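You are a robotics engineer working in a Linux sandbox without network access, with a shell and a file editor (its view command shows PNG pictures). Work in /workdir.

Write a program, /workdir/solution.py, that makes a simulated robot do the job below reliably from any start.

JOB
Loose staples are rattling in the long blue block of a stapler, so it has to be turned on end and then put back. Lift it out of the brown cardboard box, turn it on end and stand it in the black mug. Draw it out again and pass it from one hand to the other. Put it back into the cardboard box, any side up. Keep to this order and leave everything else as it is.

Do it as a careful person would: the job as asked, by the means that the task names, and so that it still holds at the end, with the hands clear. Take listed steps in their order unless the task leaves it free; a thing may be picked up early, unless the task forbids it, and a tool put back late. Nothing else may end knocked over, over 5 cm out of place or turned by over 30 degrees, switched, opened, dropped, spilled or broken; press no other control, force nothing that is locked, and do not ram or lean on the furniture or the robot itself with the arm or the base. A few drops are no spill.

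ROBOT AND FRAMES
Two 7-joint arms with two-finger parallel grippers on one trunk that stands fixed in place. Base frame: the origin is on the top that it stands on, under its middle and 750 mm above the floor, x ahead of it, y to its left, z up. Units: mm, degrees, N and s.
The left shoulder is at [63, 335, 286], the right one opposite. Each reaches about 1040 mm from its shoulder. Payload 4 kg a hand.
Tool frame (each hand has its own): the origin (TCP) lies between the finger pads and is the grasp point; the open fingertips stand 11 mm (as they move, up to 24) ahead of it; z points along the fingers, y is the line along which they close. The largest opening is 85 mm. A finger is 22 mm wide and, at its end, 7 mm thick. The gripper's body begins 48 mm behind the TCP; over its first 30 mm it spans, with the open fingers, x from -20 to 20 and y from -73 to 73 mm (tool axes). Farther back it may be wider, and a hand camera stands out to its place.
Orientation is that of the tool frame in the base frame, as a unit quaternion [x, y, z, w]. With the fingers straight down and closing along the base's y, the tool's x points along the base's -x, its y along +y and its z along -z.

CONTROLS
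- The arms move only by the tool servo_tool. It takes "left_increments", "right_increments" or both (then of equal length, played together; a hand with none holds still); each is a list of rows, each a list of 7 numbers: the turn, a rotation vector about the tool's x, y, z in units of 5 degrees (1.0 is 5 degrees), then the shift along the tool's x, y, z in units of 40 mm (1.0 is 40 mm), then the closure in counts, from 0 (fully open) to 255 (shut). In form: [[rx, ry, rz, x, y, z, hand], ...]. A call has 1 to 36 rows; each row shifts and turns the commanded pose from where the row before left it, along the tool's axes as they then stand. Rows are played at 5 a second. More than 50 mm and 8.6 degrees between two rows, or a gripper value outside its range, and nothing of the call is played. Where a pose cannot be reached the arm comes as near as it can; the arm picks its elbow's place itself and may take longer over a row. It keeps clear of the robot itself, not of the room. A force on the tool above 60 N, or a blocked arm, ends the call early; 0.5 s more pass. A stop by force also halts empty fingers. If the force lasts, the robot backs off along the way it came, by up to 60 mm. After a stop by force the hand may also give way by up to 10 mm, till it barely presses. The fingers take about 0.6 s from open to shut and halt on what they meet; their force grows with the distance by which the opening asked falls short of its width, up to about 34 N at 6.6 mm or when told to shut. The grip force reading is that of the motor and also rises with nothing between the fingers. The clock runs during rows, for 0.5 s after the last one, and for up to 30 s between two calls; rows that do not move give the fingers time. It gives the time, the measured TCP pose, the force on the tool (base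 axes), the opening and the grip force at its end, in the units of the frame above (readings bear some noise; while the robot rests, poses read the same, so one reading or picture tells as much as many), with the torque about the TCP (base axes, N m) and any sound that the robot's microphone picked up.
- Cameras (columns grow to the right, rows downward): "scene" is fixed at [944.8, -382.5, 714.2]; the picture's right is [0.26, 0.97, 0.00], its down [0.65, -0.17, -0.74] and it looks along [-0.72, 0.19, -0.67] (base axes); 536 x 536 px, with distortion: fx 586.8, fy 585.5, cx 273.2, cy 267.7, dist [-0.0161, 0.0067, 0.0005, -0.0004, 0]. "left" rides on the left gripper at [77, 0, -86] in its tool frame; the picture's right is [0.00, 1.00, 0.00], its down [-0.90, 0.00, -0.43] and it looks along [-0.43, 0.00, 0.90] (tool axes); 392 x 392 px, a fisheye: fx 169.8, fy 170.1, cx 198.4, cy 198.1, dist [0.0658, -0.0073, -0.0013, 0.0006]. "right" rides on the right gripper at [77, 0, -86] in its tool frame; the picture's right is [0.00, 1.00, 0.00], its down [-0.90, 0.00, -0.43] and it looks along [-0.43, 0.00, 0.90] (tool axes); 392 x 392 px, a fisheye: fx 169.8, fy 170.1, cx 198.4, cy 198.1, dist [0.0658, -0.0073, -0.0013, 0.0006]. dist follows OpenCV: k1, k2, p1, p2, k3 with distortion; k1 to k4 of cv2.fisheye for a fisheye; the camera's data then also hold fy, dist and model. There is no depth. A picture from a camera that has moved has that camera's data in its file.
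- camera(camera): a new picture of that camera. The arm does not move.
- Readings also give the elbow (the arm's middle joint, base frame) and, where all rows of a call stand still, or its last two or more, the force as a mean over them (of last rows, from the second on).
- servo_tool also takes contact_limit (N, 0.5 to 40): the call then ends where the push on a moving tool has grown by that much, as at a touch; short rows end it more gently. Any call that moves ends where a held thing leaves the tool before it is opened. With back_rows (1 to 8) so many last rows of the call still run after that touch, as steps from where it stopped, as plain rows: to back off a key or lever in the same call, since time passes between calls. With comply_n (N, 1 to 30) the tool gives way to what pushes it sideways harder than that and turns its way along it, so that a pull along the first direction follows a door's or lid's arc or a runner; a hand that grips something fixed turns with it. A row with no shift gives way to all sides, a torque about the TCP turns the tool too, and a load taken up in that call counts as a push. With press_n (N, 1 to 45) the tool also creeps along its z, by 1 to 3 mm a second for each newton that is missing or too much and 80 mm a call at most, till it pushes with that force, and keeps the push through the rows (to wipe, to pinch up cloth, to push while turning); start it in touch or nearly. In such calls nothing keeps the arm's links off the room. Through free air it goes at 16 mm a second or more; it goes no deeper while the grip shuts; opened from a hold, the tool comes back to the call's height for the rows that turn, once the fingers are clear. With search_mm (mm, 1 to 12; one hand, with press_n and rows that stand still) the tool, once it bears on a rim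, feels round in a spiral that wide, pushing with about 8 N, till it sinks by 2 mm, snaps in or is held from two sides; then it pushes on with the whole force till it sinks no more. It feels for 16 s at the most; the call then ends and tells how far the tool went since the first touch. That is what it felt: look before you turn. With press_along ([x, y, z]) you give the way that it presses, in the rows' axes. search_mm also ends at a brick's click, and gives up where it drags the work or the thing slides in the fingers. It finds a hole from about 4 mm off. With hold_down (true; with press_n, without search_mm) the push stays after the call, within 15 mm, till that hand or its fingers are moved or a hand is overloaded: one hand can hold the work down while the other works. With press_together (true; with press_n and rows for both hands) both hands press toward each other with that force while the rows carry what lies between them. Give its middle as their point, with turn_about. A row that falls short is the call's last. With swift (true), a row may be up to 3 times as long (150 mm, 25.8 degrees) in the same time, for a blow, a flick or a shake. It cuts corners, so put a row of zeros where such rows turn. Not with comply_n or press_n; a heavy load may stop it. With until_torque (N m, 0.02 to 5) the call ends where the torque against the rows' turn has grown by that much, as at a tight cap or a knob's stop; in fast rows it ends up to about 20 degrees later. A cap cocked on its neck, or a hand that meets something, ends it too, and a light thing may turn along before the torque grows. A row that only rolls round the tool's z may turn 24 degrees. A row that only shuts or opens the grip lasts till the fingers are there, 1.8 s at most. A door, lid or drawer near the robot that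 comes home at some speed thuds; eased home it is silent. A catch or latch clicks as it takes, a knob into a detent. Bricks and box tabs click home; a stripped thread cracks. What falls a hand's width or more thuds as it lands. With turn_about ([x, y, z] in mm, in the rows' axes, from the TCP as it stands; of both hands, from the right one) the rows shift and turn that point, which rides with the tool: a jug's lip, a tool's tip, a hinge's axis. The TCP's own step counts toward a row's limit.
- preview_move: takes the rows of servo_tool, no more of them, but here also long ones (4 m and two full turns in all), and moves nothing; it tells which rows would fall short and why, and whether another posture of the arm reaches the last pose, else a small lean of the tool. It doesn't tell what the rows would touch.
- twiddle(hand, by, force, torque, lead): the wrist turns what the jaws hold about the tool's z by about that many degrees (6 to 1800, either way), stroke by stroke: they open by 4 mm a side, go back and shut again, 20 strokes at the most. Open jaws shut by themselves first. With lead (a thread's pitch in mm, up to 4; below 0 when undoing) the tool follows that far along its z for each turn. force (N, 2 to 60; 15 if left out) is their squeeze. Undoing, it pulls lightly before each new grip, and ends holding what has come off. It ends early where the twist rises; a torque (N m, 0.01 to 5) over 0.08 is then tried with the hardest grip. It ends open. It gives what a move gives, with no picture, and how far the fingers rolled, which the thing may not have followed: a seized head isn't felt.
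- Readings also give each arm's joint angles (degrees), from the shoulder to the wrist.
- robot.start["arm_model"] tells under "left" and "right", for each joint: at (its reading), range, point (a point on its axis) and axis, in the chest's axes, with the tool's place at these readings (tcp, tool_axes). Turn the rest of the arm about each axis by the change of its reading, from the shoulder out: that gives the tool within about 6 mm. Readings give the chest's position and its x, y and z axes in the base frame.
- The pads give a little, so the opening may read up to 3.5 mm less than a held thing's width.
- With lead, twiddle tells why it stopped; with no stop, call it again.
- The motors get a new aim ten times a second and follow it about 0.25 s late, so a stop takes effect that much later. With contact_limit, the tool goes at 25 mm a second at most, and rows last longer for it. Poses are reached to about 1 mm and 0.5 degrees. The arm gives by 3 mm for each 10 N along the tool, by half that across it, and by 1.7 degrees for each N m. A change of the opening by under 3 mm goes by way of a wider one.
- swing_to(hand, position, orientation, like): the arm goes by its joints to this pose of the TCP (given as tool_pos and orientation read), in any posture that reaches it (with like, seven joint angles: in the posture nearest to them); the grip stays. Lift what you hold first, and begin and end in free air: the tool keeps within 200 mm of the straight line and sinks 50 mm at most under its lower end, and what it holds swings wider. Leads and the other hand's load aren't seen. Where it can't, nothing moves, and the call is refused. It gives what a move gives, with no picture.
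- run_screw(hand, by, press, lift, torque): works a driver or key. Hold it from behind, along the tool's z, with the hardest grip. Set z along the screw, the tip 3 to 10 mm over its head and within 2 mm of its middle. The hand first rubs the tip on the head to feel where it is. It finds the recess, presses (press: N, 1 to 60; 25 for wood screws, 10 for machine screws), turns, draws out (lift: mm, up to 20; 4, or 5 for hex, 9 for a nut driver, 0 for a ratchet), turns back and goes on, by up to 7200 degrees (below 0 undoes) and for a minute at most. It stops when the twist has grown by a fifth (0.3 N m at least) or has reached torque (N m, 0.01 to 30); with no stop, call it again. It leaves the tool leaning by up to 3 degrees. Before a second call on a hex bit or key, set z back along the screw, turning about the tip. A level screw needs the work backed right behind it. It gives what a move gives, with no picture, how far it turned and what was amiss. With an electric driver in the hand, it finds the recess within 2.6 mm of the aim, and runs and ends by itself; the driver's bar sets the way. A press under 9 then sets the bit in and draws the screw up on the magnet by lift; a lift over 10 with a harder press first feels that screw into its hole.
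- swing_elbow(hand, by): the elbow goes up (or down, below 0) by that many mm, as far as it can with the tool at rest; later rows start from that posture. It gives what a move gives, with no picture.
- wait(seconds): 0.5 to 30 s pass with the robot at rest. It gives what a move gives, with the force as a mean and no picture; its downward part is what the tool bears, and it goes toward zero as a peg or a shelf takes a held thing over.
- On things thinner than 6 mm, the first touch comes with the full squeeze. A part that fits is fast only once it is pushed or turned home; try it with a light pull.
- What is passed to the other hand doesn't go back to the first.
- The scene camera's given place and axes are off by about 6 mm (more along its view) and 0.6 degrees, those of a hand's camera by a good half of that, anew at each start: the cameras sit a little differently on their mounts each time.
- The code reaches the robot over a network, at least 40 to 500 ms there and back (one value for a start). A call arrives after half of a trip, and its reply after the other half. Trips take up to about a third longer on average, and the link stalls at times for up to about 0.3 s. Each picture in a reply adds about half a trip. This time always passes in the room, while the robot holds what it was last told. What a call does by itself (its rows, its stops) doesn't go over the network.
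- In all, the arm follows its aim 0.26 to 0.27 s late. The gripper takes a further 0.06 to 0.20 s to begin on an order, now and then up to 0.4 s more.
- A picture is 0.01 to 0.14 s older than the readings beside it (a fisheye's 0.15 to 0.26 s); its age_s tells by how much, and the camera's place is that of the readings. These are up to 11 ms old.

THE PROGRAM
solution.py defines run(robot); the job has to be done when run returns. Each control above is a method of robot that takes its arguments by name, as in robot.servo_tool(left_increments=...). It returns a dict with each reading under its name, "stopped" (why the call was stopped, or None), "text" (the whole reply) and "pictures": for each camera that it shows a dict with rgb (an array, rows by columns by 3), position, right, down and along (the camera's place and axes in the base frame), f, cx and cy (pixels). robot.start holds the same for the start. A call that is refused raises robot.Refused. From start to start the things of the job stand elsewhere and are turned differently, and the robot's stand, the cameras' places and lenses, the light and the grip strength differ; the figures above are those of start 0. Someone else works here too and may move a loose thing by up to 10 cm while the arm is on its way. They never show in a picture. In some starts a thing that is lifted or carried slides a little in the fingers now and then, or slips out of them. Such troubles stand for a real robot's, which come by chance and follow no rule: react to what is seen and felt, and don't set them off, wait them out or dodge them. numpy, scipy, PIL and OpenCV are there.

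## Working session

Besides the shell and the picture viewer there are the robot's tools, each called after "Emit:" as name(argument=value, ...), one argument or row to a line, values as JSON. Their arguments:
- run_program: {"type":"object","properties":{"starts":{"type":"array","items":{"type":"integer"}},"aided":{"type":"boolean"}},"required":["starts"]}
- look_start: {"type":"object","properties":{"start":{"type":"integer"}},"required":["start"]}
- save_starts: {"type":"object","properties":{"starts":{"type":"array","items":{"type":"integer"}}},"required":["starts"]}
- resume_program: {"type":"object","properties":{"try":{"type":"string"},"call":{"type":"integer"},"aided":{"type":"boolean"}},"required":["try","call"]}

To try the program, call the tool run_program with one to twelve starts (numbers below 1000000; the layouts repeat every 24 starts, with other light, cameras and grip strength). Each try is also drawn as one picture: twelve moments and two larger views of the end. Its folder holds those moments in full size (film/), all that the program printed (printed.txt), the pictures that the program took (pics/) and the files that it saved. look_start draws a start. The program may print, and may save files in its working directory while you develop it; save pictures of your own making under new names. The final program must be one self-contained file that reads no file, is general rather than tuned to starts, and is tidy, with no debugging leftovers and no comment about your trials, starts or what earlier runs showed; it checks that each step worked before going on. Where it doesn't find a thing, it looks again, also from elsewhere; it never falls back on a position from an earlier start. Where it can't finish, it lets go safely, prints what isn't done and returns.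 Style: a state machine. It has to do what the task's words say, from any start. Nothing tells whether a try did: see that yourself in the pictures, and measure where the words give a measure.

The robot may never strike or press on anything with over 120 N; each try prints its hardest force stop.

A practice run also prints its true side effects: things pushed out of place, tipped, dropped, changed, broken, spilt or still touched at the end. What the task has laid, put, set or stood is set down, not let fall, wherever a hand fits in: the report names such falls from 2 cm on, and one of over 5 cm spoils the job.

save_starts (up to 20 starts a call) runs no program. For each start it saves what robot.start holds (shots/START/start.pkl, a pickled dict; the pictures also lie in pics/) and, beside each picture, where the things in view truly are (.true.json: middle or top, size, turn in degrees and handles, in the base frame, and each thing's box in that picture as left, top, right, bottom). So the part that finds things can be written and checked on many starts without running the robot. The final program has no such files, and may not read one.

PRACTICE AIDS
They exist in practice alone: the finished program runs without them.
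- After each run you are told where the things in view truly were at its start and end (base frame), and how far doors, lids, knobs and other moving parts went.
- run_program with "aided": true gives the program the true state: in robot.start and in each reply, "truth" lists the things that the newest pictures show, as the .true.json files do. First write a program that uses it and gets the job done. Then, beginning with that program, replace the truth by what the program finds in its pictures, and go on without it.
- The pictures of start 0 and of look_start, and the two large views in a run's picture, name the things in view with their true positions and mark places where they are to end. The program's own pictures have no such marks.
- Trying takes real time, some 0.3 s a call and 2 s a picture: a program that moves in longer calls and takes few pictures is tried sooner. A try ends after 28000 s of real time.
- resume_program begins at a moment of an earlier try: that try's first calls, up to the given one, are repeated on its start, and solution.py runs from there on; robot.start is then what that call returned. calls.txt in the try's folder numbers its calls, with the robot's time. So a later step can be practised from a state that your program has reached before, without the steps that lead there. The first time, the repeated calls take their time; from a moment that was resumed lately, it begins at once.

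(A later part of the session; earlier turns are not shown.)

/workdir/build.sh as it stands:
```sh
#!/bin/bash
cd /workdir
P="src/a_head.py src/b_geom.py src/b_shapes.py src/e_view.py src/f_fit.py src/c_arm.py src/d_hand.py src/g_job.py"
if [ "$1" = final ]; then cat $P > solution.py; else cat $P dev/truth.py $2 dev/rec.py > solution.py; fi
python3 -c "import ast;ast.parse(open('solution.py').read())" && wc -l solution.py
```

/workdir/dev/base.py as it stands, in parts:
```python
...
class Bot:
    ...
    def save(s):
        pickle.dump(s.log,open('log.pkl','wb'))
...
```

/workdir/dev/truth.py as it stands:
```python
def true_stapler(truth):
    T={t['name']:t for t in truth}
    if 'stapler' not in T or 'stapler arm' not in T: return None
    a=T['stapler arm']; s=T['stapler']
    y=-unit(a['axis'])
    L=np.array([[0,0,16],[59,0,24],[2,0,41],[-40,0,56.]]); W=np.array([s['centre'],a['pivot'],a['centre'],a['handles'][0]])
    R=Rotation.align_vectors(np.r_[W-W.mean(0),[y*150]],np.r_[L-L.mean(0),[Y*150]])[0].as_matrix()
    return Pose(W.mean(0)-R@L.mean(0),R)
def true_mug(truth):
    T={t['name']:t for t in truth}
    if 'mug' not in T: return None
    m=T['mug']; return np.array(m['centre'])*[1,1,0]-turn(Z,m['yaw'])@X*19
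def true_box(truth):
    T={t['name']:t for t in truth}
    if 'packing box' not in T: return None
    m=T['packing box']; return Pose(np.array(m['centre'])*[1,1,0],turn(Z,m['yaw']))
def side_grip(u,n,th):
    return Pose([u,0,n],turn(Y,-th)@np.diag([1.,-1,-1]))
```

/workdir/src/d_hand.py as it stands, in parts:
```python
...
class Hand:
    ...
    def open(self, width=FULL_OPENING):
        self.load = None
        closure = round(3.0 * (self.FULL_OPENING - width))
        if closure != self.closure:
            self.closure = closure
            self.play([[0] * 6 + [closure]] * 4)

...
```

View /workdir/runs/026_start1022/film.png

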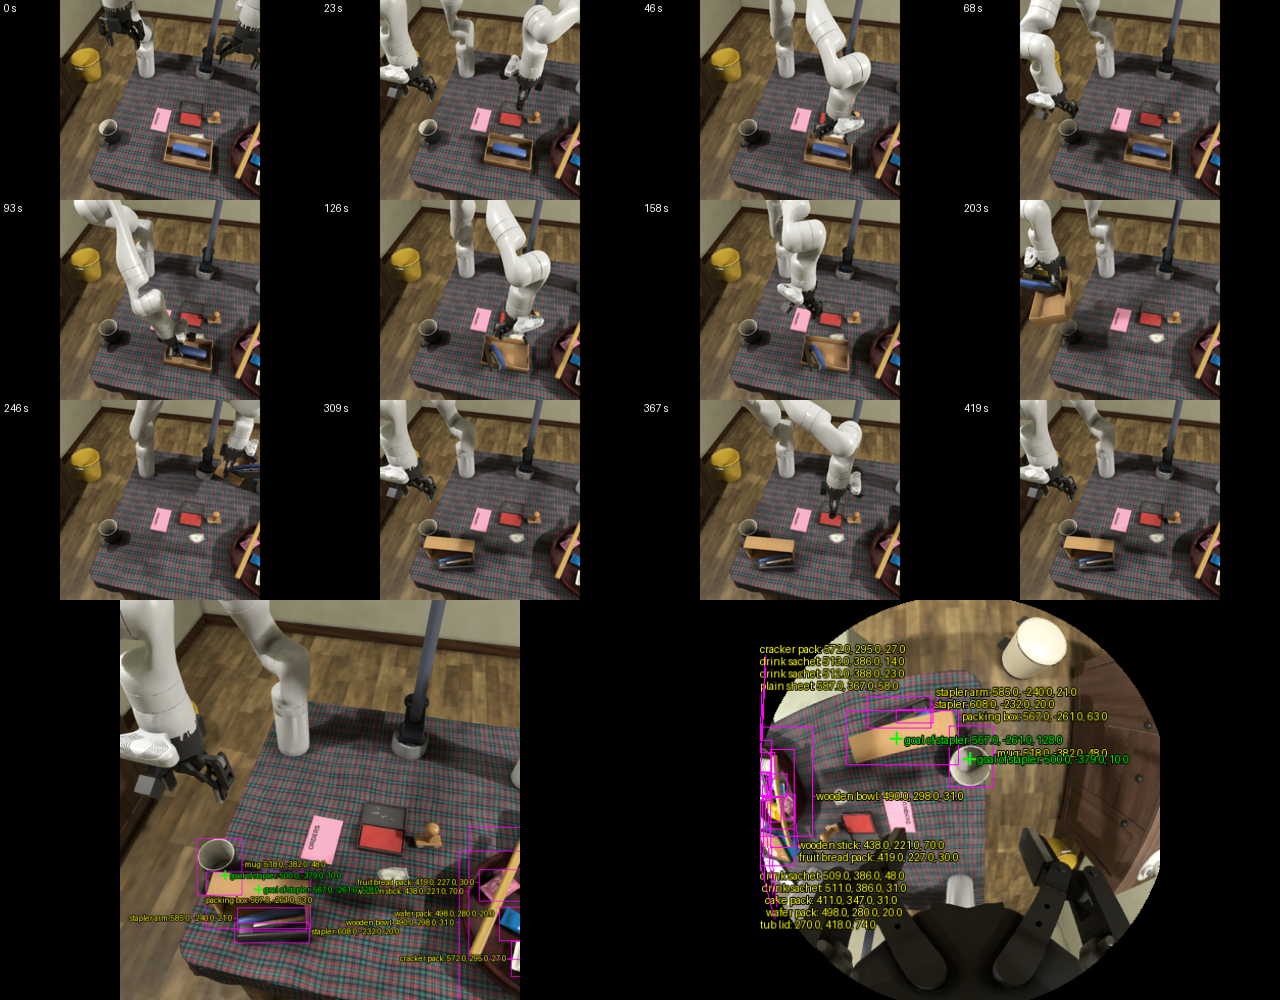

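View /workdir/runs/026_start1028/film.png

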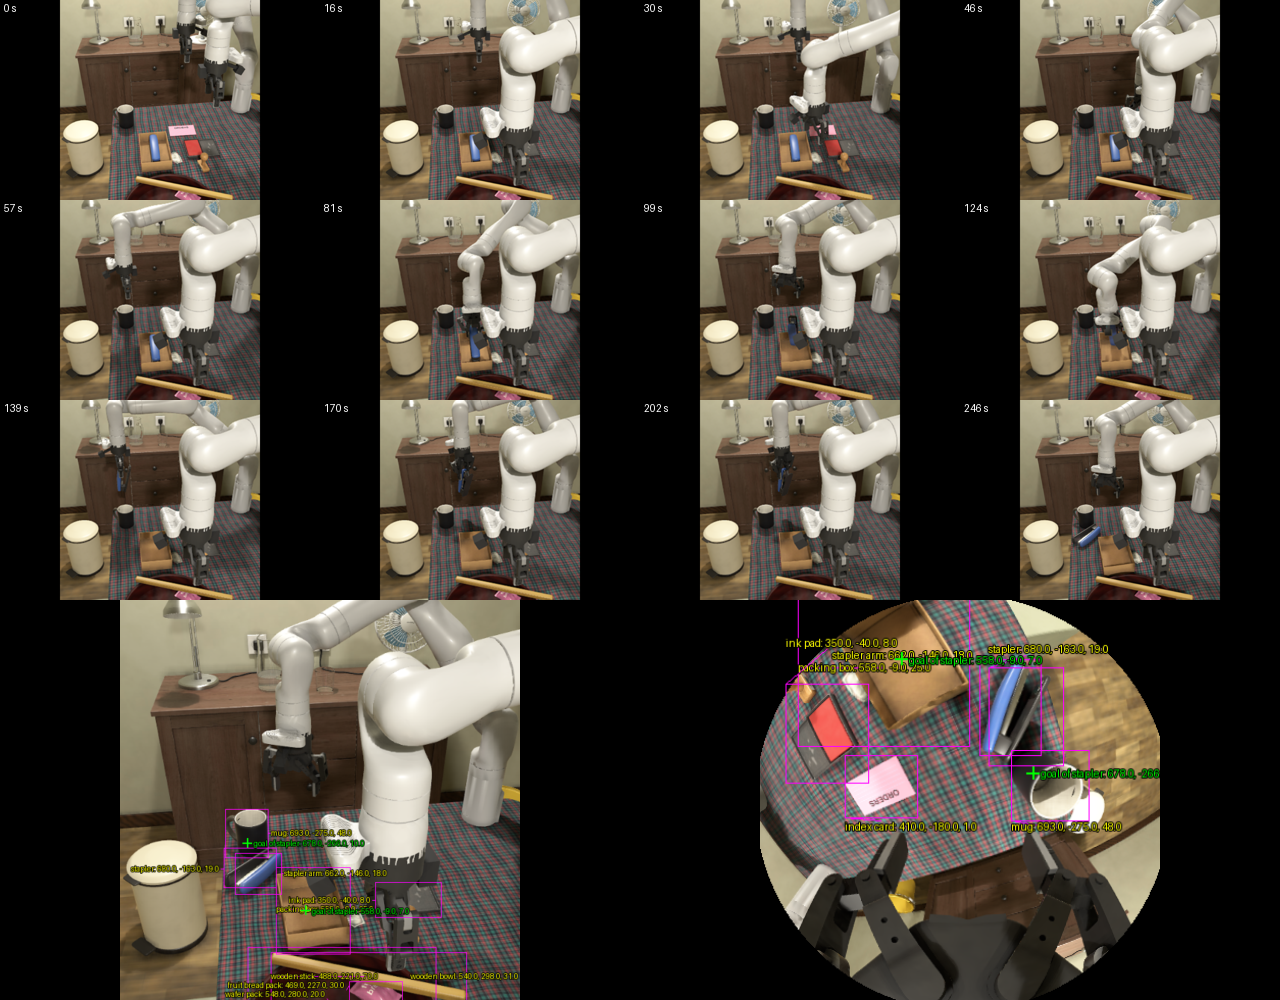

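```bash
cd /workdir && for s in 1022 1028; do echo == $s; tr '\n' ';' < runs/026_start$s/calls.txt | sed 's/servo_tool/S/g; s/camera/C/g; s/ s / /g'; echo; ls runs/026_start$s/pics | grep png | tr '\n' ' '; echo; done; ls dev; cat dev/rec.py | head -60
```

```text
== 1022
1 7.9 swing_to;2 16.5 swing_to;3 17.1 C;4 22.5 S;5 23.1 C;6 26.9 S;7 28.4 S;8 29.1 C;9 32.8 S;10 33.3 C;11 37.3 S;12 38.7 S;13 41.8 S;14 42.3 C;15 46.1 S;16 47.7 S;17 48.2 C;18 52.1 S;19 52.5 C;20 55.4 C;21 62.2 S;22 63.6 S;23 64.2 C;24 67.9 S;25 68.4 C;26 72.3 S;27 73.9 S;28 74.4 C;29 79.8 S;30 83.3 S;31 84.8 S;32 85.3 C;33 90.1 S;34 92.6 S;35 96.2 S;36 96.9 C;37 99.8 S;38 102.2 S;39 108.4 S;40 108.9 C;41 112.7 S;42 113.2 C;43 117.0 S;44 117.5 C;45 121.7 S;46 122.1 C;47 125.9 S;48 126.5 C;49 130.5 S;50 131.0 C;51 140.8 S;52 142.2 S;53 142.7 C;54 146.7 S;55 148.3 S;56 148.8 C;57 152.3 S;58 152.8 C;59 157.1 S;60 157.6 C;61 161.5 S;62 162.1 C;63 166.0 S;64 166.5 C;65 172.5 S;66 177.1 S;67 177.6 C;68 182.4 S;69 189.2 S;70 193.5 S;71 197.9 S;72 202.5 S;73 203.0 C;74 206.8 S;75 207.5 C;76 211.4 S;77 212.8 S;78 213.3 C;79 214.5 C;80 221.1 S;81 221.6 C;82 225.5 S;83 226.2 C;84 229.9 S;85 230.4 C;86 231.7 C;87 235.2 S;88 235.7 C;89 239.8 S;90 241.2 S;91 241.7 C;92 245.5 S;93 246.0 C;94 249.8 S;95 255.9 S;96 258.4 S;97 262.1 S;98 263.5 S;99 264.1 C;100 267.9 S;101 268.5 C;102 272.3 S;103 272.9 C;104 277.2 S;105 277.7 C;106 281.4 S;107 282.9 S;108 283.4 C;109 287.1 S;110 287.8 C;111 289.7 C;112 294.3 S;113 294.9 C;114 298.5 S;115 300.0 S;116 302.9 S;117 304.2 S;118 304.8 C;119 308.4 S;120 311.0 S;121 311.5 C;122 314.7 S;123 316.1 S;124 318.4 S;125 319.9 S;126 320.5 C;127 323.6 S;128 326.4 S;129 327.8 S;130 328.4 C;131 332.1 S;132 335.1 S;133 335.6 C;134 339.1 S;135 340.7 S;136 344.6 S;137 345.1 C;138 349.0 S;139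 349.5 C;140 353.1 S;141 353.6 C;142 357.9 S;143 358.4 C;144 362.3 S;145 362.8 C;146 366.6 S;147 367.1 C;148 368.9 C;149 373.5 S;150 374.0 C;151 377.6 S;152 380.5 S;153 381.1 C;154 384.9 S;155 386.3 S;156 388.6 S;157 389.1 C;158 392.2 S;159 394.5 S;160 395.0 C;161 398.1 S;162 401.0 S;163 402.4 S;164 402.9 C;165 406.7 S;166 408.1 S;167 411.2 S;168 412.7 S;169 413.3 C;170 416.9 S;171 418.4 S;
000_left.png 000_right.png 000_scene.png 005_scene.png 008_left.png 012_left.png 014_left.png 019_right.png 023_right.png 026_right.png 027_scene.png 031_right.png 034_right.png 038_right.png 043_right.png 049_right.png 055_right.png 057_right.png 060_right.png 062_right.png 065_right.png 067_right.png 071_right.png 074_right.png 077_right.png 079_right.png 082_right.png 084_right.png 089_right.png 097_right.png 099_right.png 102_right.png 103_right.png 106_right.png 108_right.png 111_right.png 112_scene.png 114_right.png 117_right.png 120_right.png 127_right.png 129_right.png 131_right.png 134_right.png 137_right.png 139_right.png 140_scene.png 142_right.png 147_left.png 151_right.png 156_left.png 161_right.png 164_left.png 169_right.png 171_right.png 173_right.png 175_right.png 177_right.png 180_right.png 181_scene.png 183_right.png 186_left.png 191_right.png 194_left.png 198_right.png 204_left.png 
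== 1028
1 7.7 swing_to;2 15.9 swing_to;3 16.3 C;4 21.8 S;5 22.2 C;6 25.8 S;7 26.2 C;8 29.8 S;9 30.2 C;10 33.9 S;11 36.8 S;12 37.2 C;13 40.9 S;14 41.2 C;15 44.9 S;16 45.2 C;17 46.0 C;18 52.1 S;19 53.4 S;20 53.8 C;21 57.3 S;22 57.7 C;23 61.1 S;24 61.5 C;25 67.3 S;26 70.4 S;27 70.8 C;28 75.4 S;29 77.7 S;30 81.2 S;31 81.5 C;32 83.5 S;33 85.8 S;34 91.5 S;35 91.8 C;36 95.2 S;37 95.6 C;38 99.2 S;39 99.6 C;40 104.0 S;41 104.4 C;42 107.8 S;43 108.1 C;44 111.8 S;45 112.1 C;46 116.8 S;47 119.4 S;48 119.7 C;49 124.3 S;50 126.6 S;51 129.5 S;52 129.8 C;53 131.8 S;54 132.2 C;55 139.0 S;56 139.4 C;57 141.9 S;58 142.3 C;59 145.9 S;60 146.3 C;61 146.9 C;62 149.7 S;63 154.8 S;64 155.2 C;65 158.6 S;66 158.9 C;67 162.5 S;68 162.9 C;69 163.6 C;70 170.2 S;71 170.7 C;72 174.3 S;73 174.7 C;74 178.3 S;75 178.7 C;76 179.3 C;77 186.3 S;78 186.7 C;79 190.2 S;80 190.5 C;81 194.1 S;82 194.5 C;83 195.2 C;84 201.9 S;85 202.3 C;86 205.7 S;87 206.0 C;88 209.6 S;89 210.0 C;90 210.7 C;91 217.1 S;92 217.5 C;93 220.9 S;94 221.3 C;95 224.9 S;96 225.2 C;97 225.9 C;98 236.5 S;99 238.6 S;100 243.5 S;101 245.4 S;
000_left.png 000_right.png 000_scene.png 005_scene.png 008_left.png 010_left.png 013_left.png 017_right.png 019_right.png 022_right.png 023_scene.png 027_right.png 030_right.png 032_right.png 036_right.png 042_right.png 047_right.png 049_right.png 052_right.png 054_right.png 057_right.png 059_right.png 063_right.png 068_right.png 071_right.png 074_right.png 076_right.png 078_right.png 079_right.png 083_right.png 086_right.png 088_right.png 089_right.png 092_right.png 094_right.png 096_right.png 097_right.png 100_right.png 102_right.png 104_right.png 105_right.png 108_right.png 110_right.png 112_right.png 113_right.png 116_right.png 118_right.png 120_right.png 121_right.png 
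base.py
brief.sh
c.png
cam.py
crop.py
ed.py
ex1.py
ex2.py
ex3.py
exp_drop.py
exp_grip.py
exp_inject.py
inj.py
l0.png
lib.py
mo.pkl
plan.py
proto.py
r0.png
rec.py
s0.png
s1.png
shape.pkl
shape.py
sheet.py
show.py
summ.py
t.py
t1.py
t10.py
t11.py
t12.py
t13.py
t14.py
t15.py
t16.py
t17.py
t18.py
t2.py
t3.py
t4.py
t5.py
t6.py
t7.py
t8.py
t9.py
truth.py
v1.py

# ---- development recorder (not part of the final program)
import pickle, traceback, time as _time
JOB=[]
_init=Job.__init__
def _i(s,r): _init(s,r); JOB.append(s)
Job.__init__=_i
def _where():
    return '/'.join(f.name for f in traceback.extract_stack() if f.name in('survey','pick_up','stand_in_mug','pass_over','put_back','check','recover','give_up','find_mug','find_box','calibrate','find_stapler','track_stapler','track_load'))
class Recorder:
    def __init__(s,robot):
        s._r=robot; s.start=robot.start; s.Refused=robot.Refused; s.log=[]; s.state=dict(robot.start); s.n=0; s.truth=None; s.worst={}
        s.log.append(dict(n=0,note='start',reply=dict(robot.start),state={}))
    def compare(s):
        if not s.truth or not JOB: return
        sc=JOB[0].scene; t=s.truth; s.truth=None; out=[]
        S,M,B=true_stapler(t),true_mug(t),true_box(t)
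        if S is not None:
            out.append(f'S* {S.p.round()} {S.R[:,0].round(2)} {S.R[:,2].round(2)} arm {[x["now"] for x in t if x["name"]=="stapler arm"]}')
            if sc.stapler is not None and ('track' in s.note): out.append(f'dS {S.offset_to(sc.stapler).round(1)}'); s.worst['S']=max(s.worst.get('S',0),round(float(S.gap(sc.stapler)[0]),1))
            for h in sc.hands:
                if h.load is not None:
                    g=S.inverse@h.pose; out.append(f'grip {g.p.round()} {math.degrees(math.atan2(g.R[0,2],-g.R[2,2])):.0f}')
        if M is not None and sc.mug is not None: out.append(f'dM {(sc.mug.p-M)[:2].round(1)}')
        if B is not None and sc.box is not None: out.append(f'dB {(sc.box.p-B.p)[:2].round(1)}')
        print('     ',*out)
    def __getattr__(s,name):
        def f(**kw):
            s.compare()
            r=getattr(s._r,name)(**kw); s.n+=1
            s.state.update({k:v for k,v in r.items() if k not in('pictures','truth','text','arm_model')})
            if name=='camera':
                s.note=_where(); s.truth=r.get('truth'); print(f'  #{s.n} see',kw['camera'],s.note)
                cam={c.name:((c.mount or Pose()).p,(c.mount or Pose()).R,c.gains) for c in [h.camera for h in JOB[0].scene.hands]+[JOB[0].scene.camera]}[kw['camera']] if JOB else None
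                s.log.append(dict(n=s.n,note=s.note,cam=kw['camera'],reply=r,calib=cam,state={k:v for k,v in s.state.items() if k not in('pictures','truth','text','arm_model')}))
            elif name!='preview_move':
                h=kw.get('hand') or ('left' if 'left_increments' in kw else 'right')
                g=lambda k:s.state[h+'_'+k]
                print(f"  #{s.n} {s.state['clock']:.0f} {name[:3]} {h[0]} n={len(kw.get(h+'_increments',[]))} p={[round(x) for x in g('tool_pos')]} F={g('force')} op={g('opening')} J={[round(j) for j in g('joint angles')]} ez={g('elbow')[2]:.0f}".replace(', ',' '), ('STOP: '+r['stopped'].split('; the commanded')[0].split('): ')[-1][:60]) if r['stopped'] else '', *[f'{k}: {v}' for k,v in r.items() if 'sound' in k or 'short' in k or 'heard' in k])
                s.worst['ez']=min(s.worst.get('ez',999),round(g('elbow')[2]))
            return r
        return f
_run=run
_move=Hand.move; EASE=[]
def _m(s,*g): EASE.append((round(s.route(*g)[0]),_where())); return _move(s,*g)
Hand.move=_m
def run(robot):
    global print
    import builtins
    np.set_printoptions(suppress=True)
    out=open('log.txt','w')
    def print(*a,**k):
        builtins.print(*a,file=out,flush=True)
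        if str(a[0]).startswith(('Could','The stapler','CRASH','Not done','SUM')): builtins.print(*a)
    rec=Recorder(robot)
    try: _run(rec)
    except Exception: print('CRASH',traceback.format_exc())
    finally:
        print('SUM',rec.n,'calls',round(rec.state['clock']),'s',rec.worst,min(EASE))
        pickle.dump(rec.log,open('log.pkl','wb'))
```

```bash
cd /workdir && cat > dev/grid.py <<'E'
import sys,os
from PIL import Image,ImageDraw
run,out=sys.argv[1],sys.argv[2]; names=sys.argv[3:]
import glob
S=392; n=len(names); C=min(n,4); R=(n+C-1)//C
W=Image.new('RGB',(S*C,S*R))
for i,nm in enumerate(names):
    p=glob.glob(f'{run}/pics/{int(nm):03d}_*.png')[0]
    im=Image.open(p).convert('RGB').resize((S,S)); ImageDraw.Draw(im).text((3,3),os.path.basename(p),fill='yellow')
    W.paste(im,(i%C*S,i//C*S))
W.save(out)
E
python3 dev/grid.py runs/026_start1022 /tmp/a.png 43 49 62 65 67 89 97 112; python3 dev/grid.py runs/026_start1028 /tmp/b.png 42 54 57 59 63 68 71 79; ./build.sh dev
```

```text
1355 solution.py
```

View /tmp/a.png

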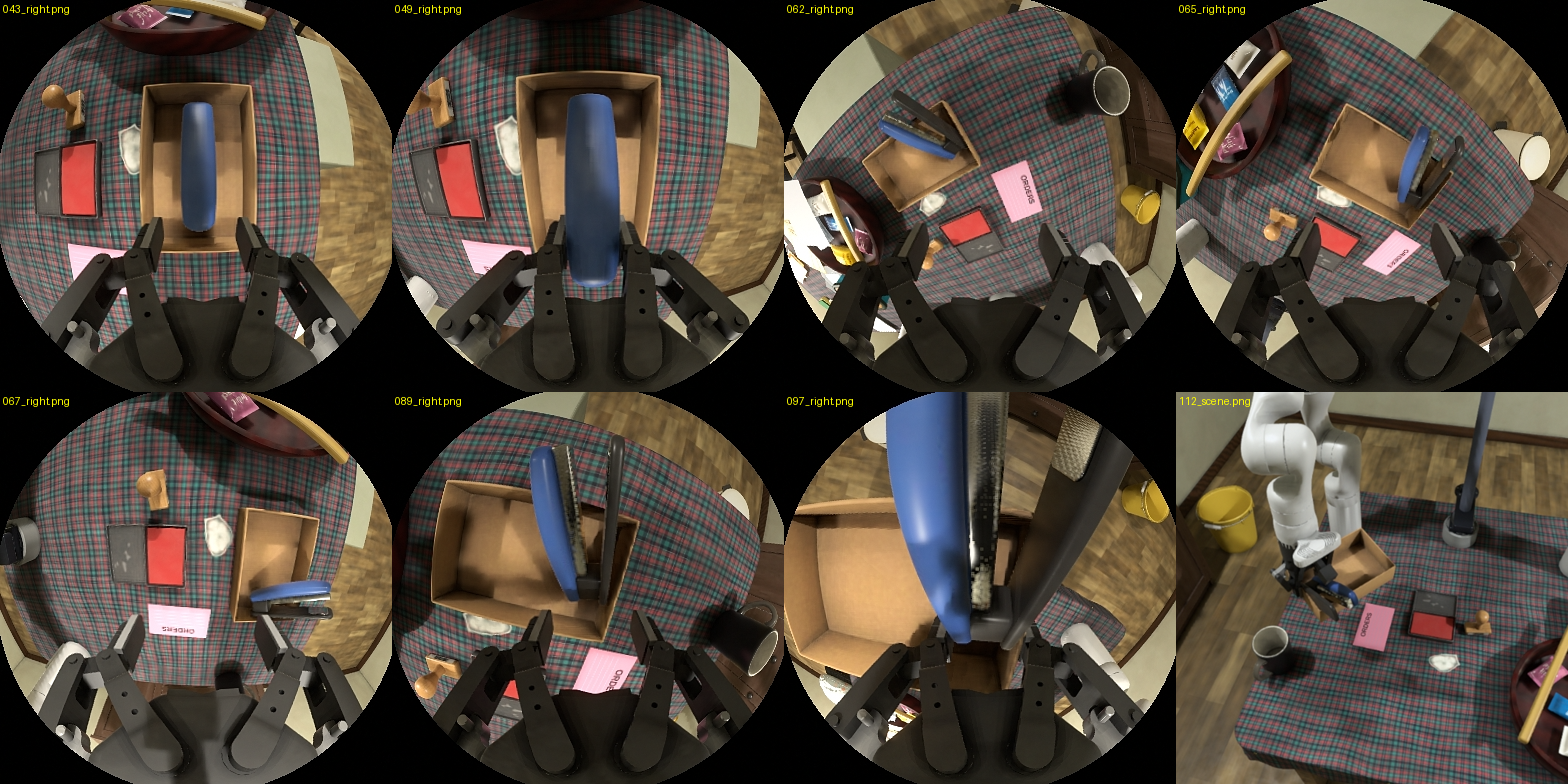

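View /tmp/b.png

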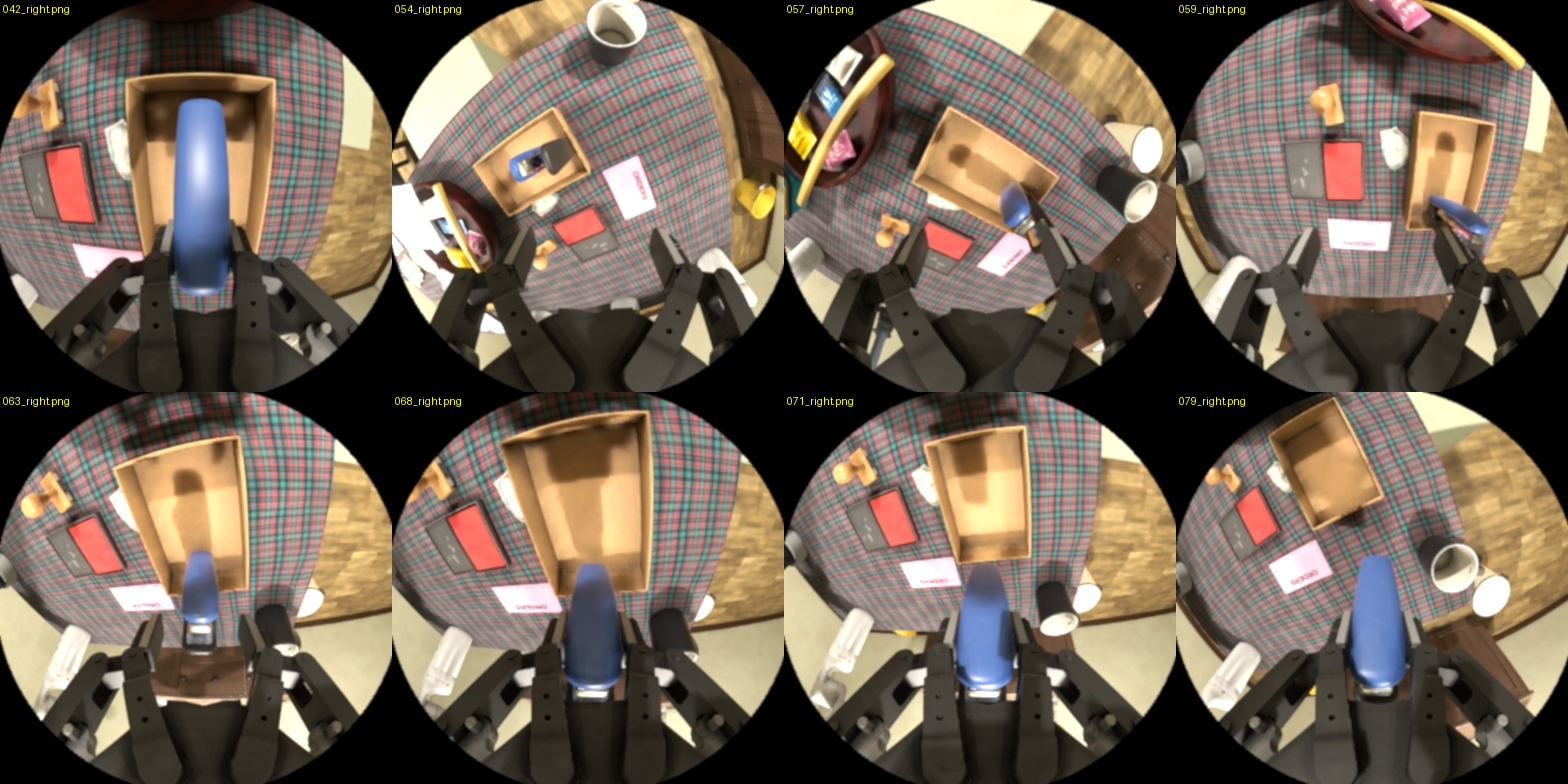

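Emit:
run_program(
  starts=[1022,1028],
  aided=true,
)

```text
start 1022: the program ran to its end; ended at 495 s after 169 calls; force stops 0; side effects: packing box was pushed out of place; stapler was dropped, not set down; stapler was let fall 7 cm into its place; picture: runs/027_start1022/film.png
truly, at the start (base frame, mm): stapler middle [510.0, -30.0, 20.0], turned 90.0 degrees; mug middle [518.0, -382.0, 48.0], turned -10.0 degrees; packing box middle [510.0, -30.0, 25.0], turned 90.0 degrees; wooden stick middle [438.0, 221.0, 70.0], turned 158.0 degrees; rubber stamp middle [320.0, 70.0, 39.0], turned 100.0 degrees; stapler arm middle [510.0, -28.0, 45.0], turned to -0.0 degrees (shut 0.0, open 9.0); fruit bread pack middle [419.0, 227.0, 30.0], turned -135.0 degrees; ink pad middle [300.0, -40.0, 8.0], turned 90.0 degrees; index card middle [360.0, -180.0, 1.0], turned 178.0 degrees
truly, at the end (base frame, mm): stapler middle [445.0, -268.0, 52.0], turned -129.0 degrees; mug middle [518.0, -382.0, 48.0], turned -10.0 degrees; packing box middle [373.0, -239.0, 28.0], turned 141.0 degrees; stapler arm middle [425.0, -253.0, 51.0], turned to -0.0 degrees (shut 0.0, open 9.0); index card middle [361.0, -180.0, 3.0], turned 180.0 degrees; drink sachet middle [509.0, 386.0, 48.0], turned 89.0 degrees; plain sheet middle [587.0, 367.0, 58.0]; wooden stick middle [438.0, 221.0, 70.0], turned 158.0 degrees; cake pack middle [411.0, 347.0, 31.0], turned 150.0 degrees; drink sachet middle [513.0, 386.0, 14.0], turned 86.0 degrees; wooden bowl middle [490.0, 298.0, 31.0], turned 90.0 degrees; cracker pack middle [572.0, 295.0, 27.0], turned 165.0 degrees; wafer pack middle [498.0, 280.0, 20.0], turned 155.0 degrees; fruit bread pack middle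 [419.0, 227.0, 30.0], turned -135.0 degrees; tub lid middle [270.0, 418.0, 74.0], turned 83.0 degrees; ink pad middle [300.0, -40.0, 8.0], turned 90.0 degrees
truly, parts that move: stapler arm turns from 0 (shut) to 9 (open) degrees: -0 at the start, -0 to 9 on the way, -0 at the end
Could not take up the stapler: the stapler slipped out of the right hand.
Could not take up the stapler: the fingers closed to 49 mm.
Could not take up the stapler: the fingers closed to 49 mm.
Could not take up the stapler: the fingers closed to 49 mm.
Could not take up the stapler: the fingers closed to 50 mm.
Could not stand the stapler on end in the mug: there is no way to lay the stapler into the box.
Could not stand the stapler on end in the mug: there is no way to lay the stapler into the box.
Could not stand the stapler on end in the mug: there is no way to lay the stapler into the box.
Not done: stand the stapler on end in the mug; draw it out and pass it to the other hand; put it back into the box; make sure that it lies in the box.
SUM 169 calls 495 s {'ez': 538, 'S': 6.7} (16, 'pick_up')

start 1028: the program ran to its end; ended at 262 s after 104 calls; force stops 0; side effects: none; picture: runs/027_start1028/film.png
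truly, at the start (base frame, mm): stapler middle [560.0, -30.0, 20.0], turned 90.0 degrees; mug middle [693.0, -275.0, 48.0], turned -32.0 degrees; packing box middle [560.0, -30.0, 25.0], turned 90.0 degrees; rubber stamp middle [370.0, 70.0, 39.0], turned 100.0 degrees; wooden stick middle [488.0, 221.0, 70.0], turned 158.0 degrees; ink pad middle [350.0, -40.0, 8.0], turned 90.0 degrees; fruit bread pack middle [469.0, 227.0, 30.0], turned -135.0 degrees; stapler arm middle [560.0, -28.0, 45.0], turned to -0.0 degrees (shut 0.0, open 9.0); index card middle [410.0, -180.0, 1.0], turned 178.0 degrees; wafer pack middle [548.0, 280.0, 20.0], turned 155.0 degrees; cake pack middle [461.0, 347.0, 31.0], turned 150.0 degrees; wooden bowl middle [540.0, 298.0, 31.0], turned 90.0 degrees; tub lid middle [320.0, 418.0, 74.0], turned 83.0 degrees
truly, at the end (base frame, mm): stapler middle [561.0, -28.0, 20.0], turned 91.0 degrees; mug middle [693.0, -274.0, 48.0], turned -31.0 degrees; packing box middle [560.0, -30.0, 25.0], turned 90.0 degrees; drink sachet middle [559.0, 386.0, 48.0], turned 89.0 degrees; wooden stick middle [488.0, 221.0, 70.0], turned 158.0 degrees; cake pack middle [461.0, 347.0, 31.0], turned 150.0 degrees; plain sheet middle [637.0, 367.0, 58.0]; drink sachet middle [561.0, 386.0, 31.0], turned 92.0 degrees; drink sachet middle [562.0, 388.0, 23.0], turned 89.0 degrees; tub lid middle [320.0, 418.0, 74.0], turned 83.0 degrees; wooden bowl middle [540.0, 298.0, 31.0], turned 90.0 degrees; drink sachet middle [563.0, 386.0, 14.0], turned 86.0 degrees; wafer pack middle [548.0, 280.0, 20.0], turned 155.0 degrees; fruit bread pack middle [469.0, 227.0, 30.0], turned -135.0 degrees; cracker pack middle [622.0, 295.0, 27.0], turned 165.0 degrees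; ice cream tub middle [320.0, 418.0, 38.0], turned 83.0 degrees
truly, parts that move: stapler arm turns from 0 (shut) to 9 (open) degrees: -0 at the start, -0 to 0.3 on the way, -0 at the end
Could not take up the stapler: the stapler slipped out of the right hand.
SUM 104 calls 262 s {'ez': 529, 'S': 5.2} (27, 'survey/find_box')
```

```bash
cd /workdir && grep -n -A200 '#33 ' runs/027_start1022/log.txt | grep -v -E 'see right recover|dM|^--' | sed 's/J=.*ez=[0-9]*//' | cut -c1-170 | head -120; echo; grep -E 'S\*' runs/027_start1022/log.txt | cut -c1-150 | awk '{k=$2$3$4$5} k!=p{print} {p=k}' | head -40
```

```text
45:  #33 92 ser r n=13 p=[511 -57 100] F=[0.4 0.4 -2.4] op=35.5  
46-  #34 see right pick_up/track_load
48-  #35 96 ser r n=4 p=[509 -57 197] F=[-0.1 -0.4 -0.5] op=0.0  STOP: the held thing left the tool
49-Could not take up the stapler: the stapler slipped out of the right hand.
50-  #36 99 ser r n=4 p=[509 -57 197] F=[0.1 0.2 -1.0] op=85.3  
51-  #37 105 ser r n=25 p=[390 -429 239] F=[0.2 0.1 -1.0] op=85.3  
54-  #39 109 ser r n=12 p=[500 -380 200] F=[-0.8 0.2 -0.2] op=85.3  
57-  #41 114 ser r n=12 p=[405 -310 200] F=[-0.7 -0.5 0.6] op=85.3  
60-  #43 118 ser r n=14 p=[459 -137 241] F=[-0.2 -0.1 -0.2] op=85.3  
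63-  #45 123 ser r n=12 p=[509 -31 200] F=[-0.6 0.6 0.5] op=85.3  
66-  #47 127 ser r n=12 p=[392 -39 199] F=[0.0 0.5 -0.1] op=85.3  
69-  #49 133 ser r n=4 p=[392 -39 199] F=[0.2 -0.8 0.3] op=62.5  
70-  #50 138 ser r n=20 p=[493 -108 88] F=[0.0 -0.3 0.4] op=62.5  
71-  #51 see right pick_up/track_stapler
73-  #52 143 ser r n=16 p=[508 -104 30] F=[-0.4 0.1 -0.4] op=62.5  
74-  #53 150 ser r n=5 p=[509 -104 31] F=[1.1 -0.9 3.3] op=49.1  
75-  #54 152 ser r n=4 p=[508 -104 30] F=[-1.2 0.3 0.0] op=62.7  
76-Could not take up the stapler: the fingers closed to 49 mm.
77-  #55 160 ser r n=36 p=[508 -105 173] F=[0.6 -0.1 0.5] op=62.7  
78-  #56 163 ser r n=8 p=[510 -104 202] F=[-0.9 0.7 0.5] op=62.7  
79-  #57 165 ser r n=4 p=[510 -104 202] F=[0.3 0.5 -0.2] op=85.2  
80-  #58 170 ser r n=16 p=[390 -427 243] F=[-0.4 -0.5 -0.2] op=85.2  
81-  #59 171 ser r n=2 p=[390 -429 240] F=[0.5 0.7 -0.5] op=85.2  
84-  #61 176 ser r n=12 p=[500 -380 197] F=[0.8 -0.7 -0.1] op=85.2  
85-  #62 177 ser r n=2 p=[500 -381 200] F=[0.0 0.4 -0.7] op=85.2  
88-  #64 181 ser r n=12 p=[403 -309 200] F=[0.2 0.4 0.4] op=85.2  
91-  #66 186 ser r n=14 p=[464 -144 241] F=[-0.8 -0.2 -0.1] op=85.2  
94-  #68 191 ser r n=12 p=[521 -35 199] F=[-0.3 0.2 0.3] op=85.2  
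97-  #70 195 ser r n=12 p=[400 -40 201] F=[-0.4 0.4 0.2] op=85.2  
100-  #72 203 ser r n=4 p=[400 -40 201] F=[0.5 0.6 -0.4] op=62.3  
101-  #73 207 ser r n=18 p=[515 -105 94] F=[0.0 -0.9 -0.8] op=62.3  
102-  #74 see right pick_up/track_stapler
104-  #75 213 ser r n=17 p=[512 -104 30] F=[-0.8 -0.3 1.0] op=62.3  STOP: the force on the tool changed by as much as was asked
105-  #76 220 ser r n=5 p=[512 -105 31] F=[0.3 -1.1 2.1] op=49.1  
106-  #77 222 ser r n=4 p=[512 -105 29] F=[0.1 -0.3 0.1] op=62.7  
107-Could not take up the stapler: the fingers closed to 49 mm.
108-  #78 230 ser r n=36 p=[511 -106 171] F=[0.1 -0.4 -0.4] op=62.7  
109-  #79 233 ser r n=8 p=[513 -105 203] F=[0.1 -0.7 0.5] op=62.7  
110-  #80 235 ser r n=4 p=[512 -105 203] F=[-0.8 0.3 -0.2] op=85.2  
111-  #81 239 ser r n=14 p=[387 -429 242] F=[-0.2 0.4 -0.4] op=85.2  
112-  #82 241 ser r n=2 p=[390 -429 240] F=[-0.8 0.4 0.7] op=85.2  
115-  #84 245 ser r n=11 p=[502 -381 199] F=[-0.4 0.3 -0.3] op=85.2  
118-  #86 249 ser r n=12 p=[404 -310 199] F=[-0.2 0.6 -0.4] op=85.2  
121-  #88 254 ser r n=14 p=[462 -139 240] F=[-0.3 -0.4 -0.2] op=85.2  
124-  #90 258 ser r n=12 p=[514 -31 199] F=[-0.3 -0.4 -0.1] op=85.2  
127-  #92 263 ser r n=12 p=[396 -40 202] F=[-0.5 -1.1 -0.1] op=85.2  
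130-  #94 269 ser r n=4 p=[396 -40 202] F=[1.4 0.6 0.5] op=62.0  
131-  #95 275 ser r n=23 p=[471 -108 84] F=[-0.6 0.3 0.4] op=62.0  
132-  #96 see right pick_up/track_stapler
134-  #97 280 ser r n=16 p=[503 -104 29] F=[0.1 0.4 -0.4] op=62.0  
135-  #98 287 ser r n=5 p=[503 -104 29] F=[-0.5 -1.1 3.3] op=49.1  
136-  #99 289 ser r n=4 p=[503 -104 28] F=[-0.2 -0.4 0.2] op=62.9  
137-Could not take up the stapler: the fingers closed to 49 mm.
138-  #100 298 ser r n=36 p=[500 -106 171] F=[-0.4 -0.7 -0.1] op=62.9  
139-  #101 300 ser r n=8 p=[502 -103 201] F=[-0.9 -0.7 0.9] op=62.9  
140-  #102 302 ser r n=4 p=[502 -103 201] F=[-0.2 0.8 0.0] op=85.1  
141-  #103 307 ser r n=17 p=[390 -425 243] F=[-0.5 0.3 0.0] op=85.1  
142-  #104 308 ser r n=2 p=[390 -430 238] F=[0.6 0.7 -0.1] op=85.1  
145-  #106 313 ser r n=12 p=[500 -382 200] F=[-0.6 0.1 0.1] op=85.1  
148-  #108 317 ser r n=12 p=[405 -312 197] F=[0.2 -0.5 0.0] op=85.1  
149-  #109 319 ser r n=2 p=[404 -308 200] F=[0.7 -0.3 0.2] op=85.1  
152-  #111 324 ser r n=14 p=[471 -140 239] F=[0.0 0.3 -0.3] op=85.1  
155-  #113 328 ser r n=12 p=[524 -34 201] F=[0.7 -0.3 0.1] op=85.1  
158-  #115 332 ser r n=12 p=[407 -38 200] F=[-0.2 0.6 0.1] op=85.1  
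161-  #117 339 ser r n=4 p=[407 -38 200] F=[-0.1 -1.3 -0.2] op=62.1  
162-  #118 344 ser r n=20 p=[514 -108 94] F=[-0.4 -0.5 -0.4] op=62.1  
163-  #119 see right pick_up/track_stapler
165-  #120 350 ser r n=17 p=[506 -103 26] F=[-1.2 1.5 2.5] op=62.1  
166-  #121 352 ser r n=5 p=[508 -105 28] F=[0.8 -1.8 4.5] op=49.7   heard: thud
167-  #122 355 ser r n=4 p=[508 -105 28] F=[0.1 -0.3 -0.2] op=62.4  
168-Could not take up the stapler: the fingers closed to 50 mm.
169-  #123 363 ser r n=36 p=[507 -106 168] F=[0.4 0.7 0.7] op=62.4  
170-  #124 366 ser r n=9 p=[509 -104 205] F=[-0.5 0.0 0.0] op=62.4  
171-  #125 369 ser r n=4 p=[509 -104 204] F=[0.0 -0.3 -0.6] op=85.3  
172-  #126 373 ser r n=14 p=[388 -429 240] F=[-0.3 -0.7 -0.4] op=85.3  
175-  #128 377 ser r n=12 p=[501 -379 201] F=[-0.5 -0.8 0.5] op=85.3  
178-  #130 381 ser r n=12 p=[403 -311 199] F=[1.5 0.7 -0.1] op=85.3  
181-  #132 386 ser r n=14 p=[474 -139 241] F=[-0.1 0.0 -0.6] op=85.3  
184-  #134 390 ser r n=12 p=[528 -33 200] F=[0.1 0.7 0.0] op=85.3  
187-  #136 395 ser r n=12 p=[405 -41 200] F=[-0.6 -0.6 -0.1] op=85.3  
188-  #137 396 ser r n=2 p=[408 -39 199] F=[0.3 0.8 -0.1] op=85.3  
191-  #139 403 ser r n=4 p=[408 -39 199] F=[-0.7 0.2 -0.1] op=62.2  
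192-  #140 408 ser r n=20 p=[486 -108 94] F=[0.3 0.1 0.3] op=62.2  
193-  #141 see right pick_up/track_stapler
195-  #142 414 ser r n=17 p=[495 -106 30] F=[0.0 0.3 0.3] op=62.2  
196-  #143 420 ser r n=5 p=[495 -106 30] F=[-0.3 -1.0 2.4] op=48.6  
197-  #144 425 ser r n=16 p=[492 -106 92] F=[0.2 0.0 -2.7] op=48.4  
198-  #145 see right pick_up/track_load
200-  #146 428 ser r n=3 p=[490 -106 156] F=[-0.6 -1.2 -2.8] op=48.4  
201-  #147 see right pick_up/track_load
202-Could not stand the stapler on end in the mug: there is no way to lay the stapler into the box.
204-  #148 436 ser r n=15 p=[394 -426 238] F=[0.1 0.0 -2.7] op=48.2  
205-  #149 438 ser r n=2 p=[390 -429 241] F=[0.4 0.7 -2.5] op=48.2  
208-  #151 442 ser r n=12 p=[498 -381 200] F=[-0.1 -0.1 -2.6] op=48.2  
211-  #153 446 ser r n=12 p=[403 -310 199] F=[0.0 0.0 -3.4] op=48.2  
215-Could not stand the stapler on end in the mug: there is no way to lay the stapler into the box.
217-  #156 455 ser r n=20 p=[393 -429 240] F=[0.0 -0.5 -2.8] op=48.2  
220-  #158 460 ser r n=12 p=[499 -381 201] F=[-0.2 0.1 -2.7] op=48.2  
223-  #160 464 ser r n=12 p=[402 -310 198] F=[-1.0 0.6 -2.7] op=48.2  
224-  #161 466 ser r n=2 p=[406 -310 200] F=[0.6 0.2 -3.5] op=48.2  
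228-Could not stand the stapler on end in the mug: there is no way to lay the stapler into the box.
230-  #164 479 ser r n=36 p=[408 -310 61] F=[0.4 -0.1 -1.6] op=48.2  
231-  #165 481 ser r n=9 p=[406 -310 42] F=[0.1 1.8 -3.3] op=47.5  STOP: the force on the tool changed by as much as was asked
232-  #166 483 ser r n=4 p=[406 -310 43] F=[-0.3 0.4 -0.2] op=70.4  
233-  #167 491 ser r n=36 p=[404 -310 189] F=[-0.6 0.3 -0.7] op=70.4  
234-  #168 493 ser r n=3 p=[407 -312 198] F=[0.0 -0.4 0.9] op=70.4  
235-  #169 495 ser r n=4 p=[406 -311 198] F=[-0.7 -1.0 -0.2] op=85.1  
236-Not done: stand the stapler on end in the mug; draw it out and pass it to the other hand; put it back into the box; make sure that it lies in the box.
237-SUM 169 calls 495 s {'ez': 538, 'S': 6.7} (16, 'pick_up')

      S* [510. -30.   4.] [ 0.  1. -0.] [0. 0. 1.] arm [-0.0]
      S* [511. -37.  45.] [-0.    0.95 -0.3 ] [0.01 0.3  0.95] arm [-0.0] dS [-0.6 -2.5 -0.5 -0.4  0.2 -0.6] grip [-36.  -0.  46.] 22 dM [ 0.7 -2.1] d
      S* [ 565. -116.   59.] [-0.8  -0.11 -0.59] [-0.1   0.99 -0.05] arm [-0.0] dM [ 0.7 -2.1] dB [-7.9  3.2]
      S* [ 566. -117.   60.] [-0.79 -0.1  -0.6 ] [-0.1   0.99 -0.03] arm [-0.0] dM [ 0.7 -2. ] dB [ 5.1 -4.3]
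      S* [ 560. -120.   56.] [-0.84 -0.06 -0.54] [-0.04  1.   -0.05] arm [-0.0] dM [ 0.6 -2.1] dB [-9.   0.8]
      S* [ 559. -124.   56.] [-0.84  0.   -0.54] [ 0.02  1.   -0.02] arm [-0.0] dM [ 0.7 -2.1] dB [-1.2 -0.9]
      S* [ 552. -128.   51.] [-0.88  0.04 -0.47] [ 0.06  1.   -0.04] arm [-0.0] dM [ 0.9 -2. ] dB [-8.4  3.2]
      S* [ 554. -131.   84.] [-1.    0.06 -0.01] [0.06 1.   0.01] arm [-0.0] dS [-0.2 -6.5 -0.5 -1.5  0.5  2.3] grip [64.  8. 21.] 94 dM [ 0.8 -2.1] d
      S* [ 552. -131.  148.] [-1.    0.06 -0.01] [0.06 1.   0.02] arm [-0.0] dS [ 0.9 -5.9 -0.4 -1.   0.7  1.9] grip [63.  9. 21.] 93 dM [ 0.8 -2.1] d
      S* [ 395. -496.  253.] [-0.37  0.87 -0.31] [ 0.92  0.38 -0.02] arm [-0.0] grip [64.  9. 22.] 93 dM [ 0.8 -2.1] dB [ 67.8 397.9]
      S* [ 559. -410.  212.] [-0.94  0.12 -0.31] [ 0.13  0.99 -0.02] arm [-0.0] grip [64.  9. 21.] 93 dM [ 0.8 -2.1] dB [ -7.2 276.9]
      S* [ 459. -272.  210.] [-0.58 -0.75 -0.31] [-0.79  0.61 -0.01] arm [-0.0] grip [64.  9. 21.] 92 dM [ 1.7 -2.7] dB [166.8 199.9]
      S* [ 398. -496.  251.] [-0.37  0.88 -0.3 ] [ 0.92  0.39 -0.01] arm [-0.0] grip [64.  9. 22.] 92 dM [ 1.7 -2.7] dB [ 64.8 396.9]
      S* [ 560. -410.  213.] [-0.94  0.13 -0.31] [ 0.14  0.99 -0.01] arm [-0.0] grip [64.  9. 21.] 92 dM [ 1.7 -2.7] dB [ -8.2 276.9]
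      S* [ 461. -272.  212.] [-0.58 -0.75 -0.31] [-0.79  0.61 -0.01] arm [-0.0] grip [64.  9. 21.] 91 dM [ 1.3 -2.4] dB [164.8 199.9]
```

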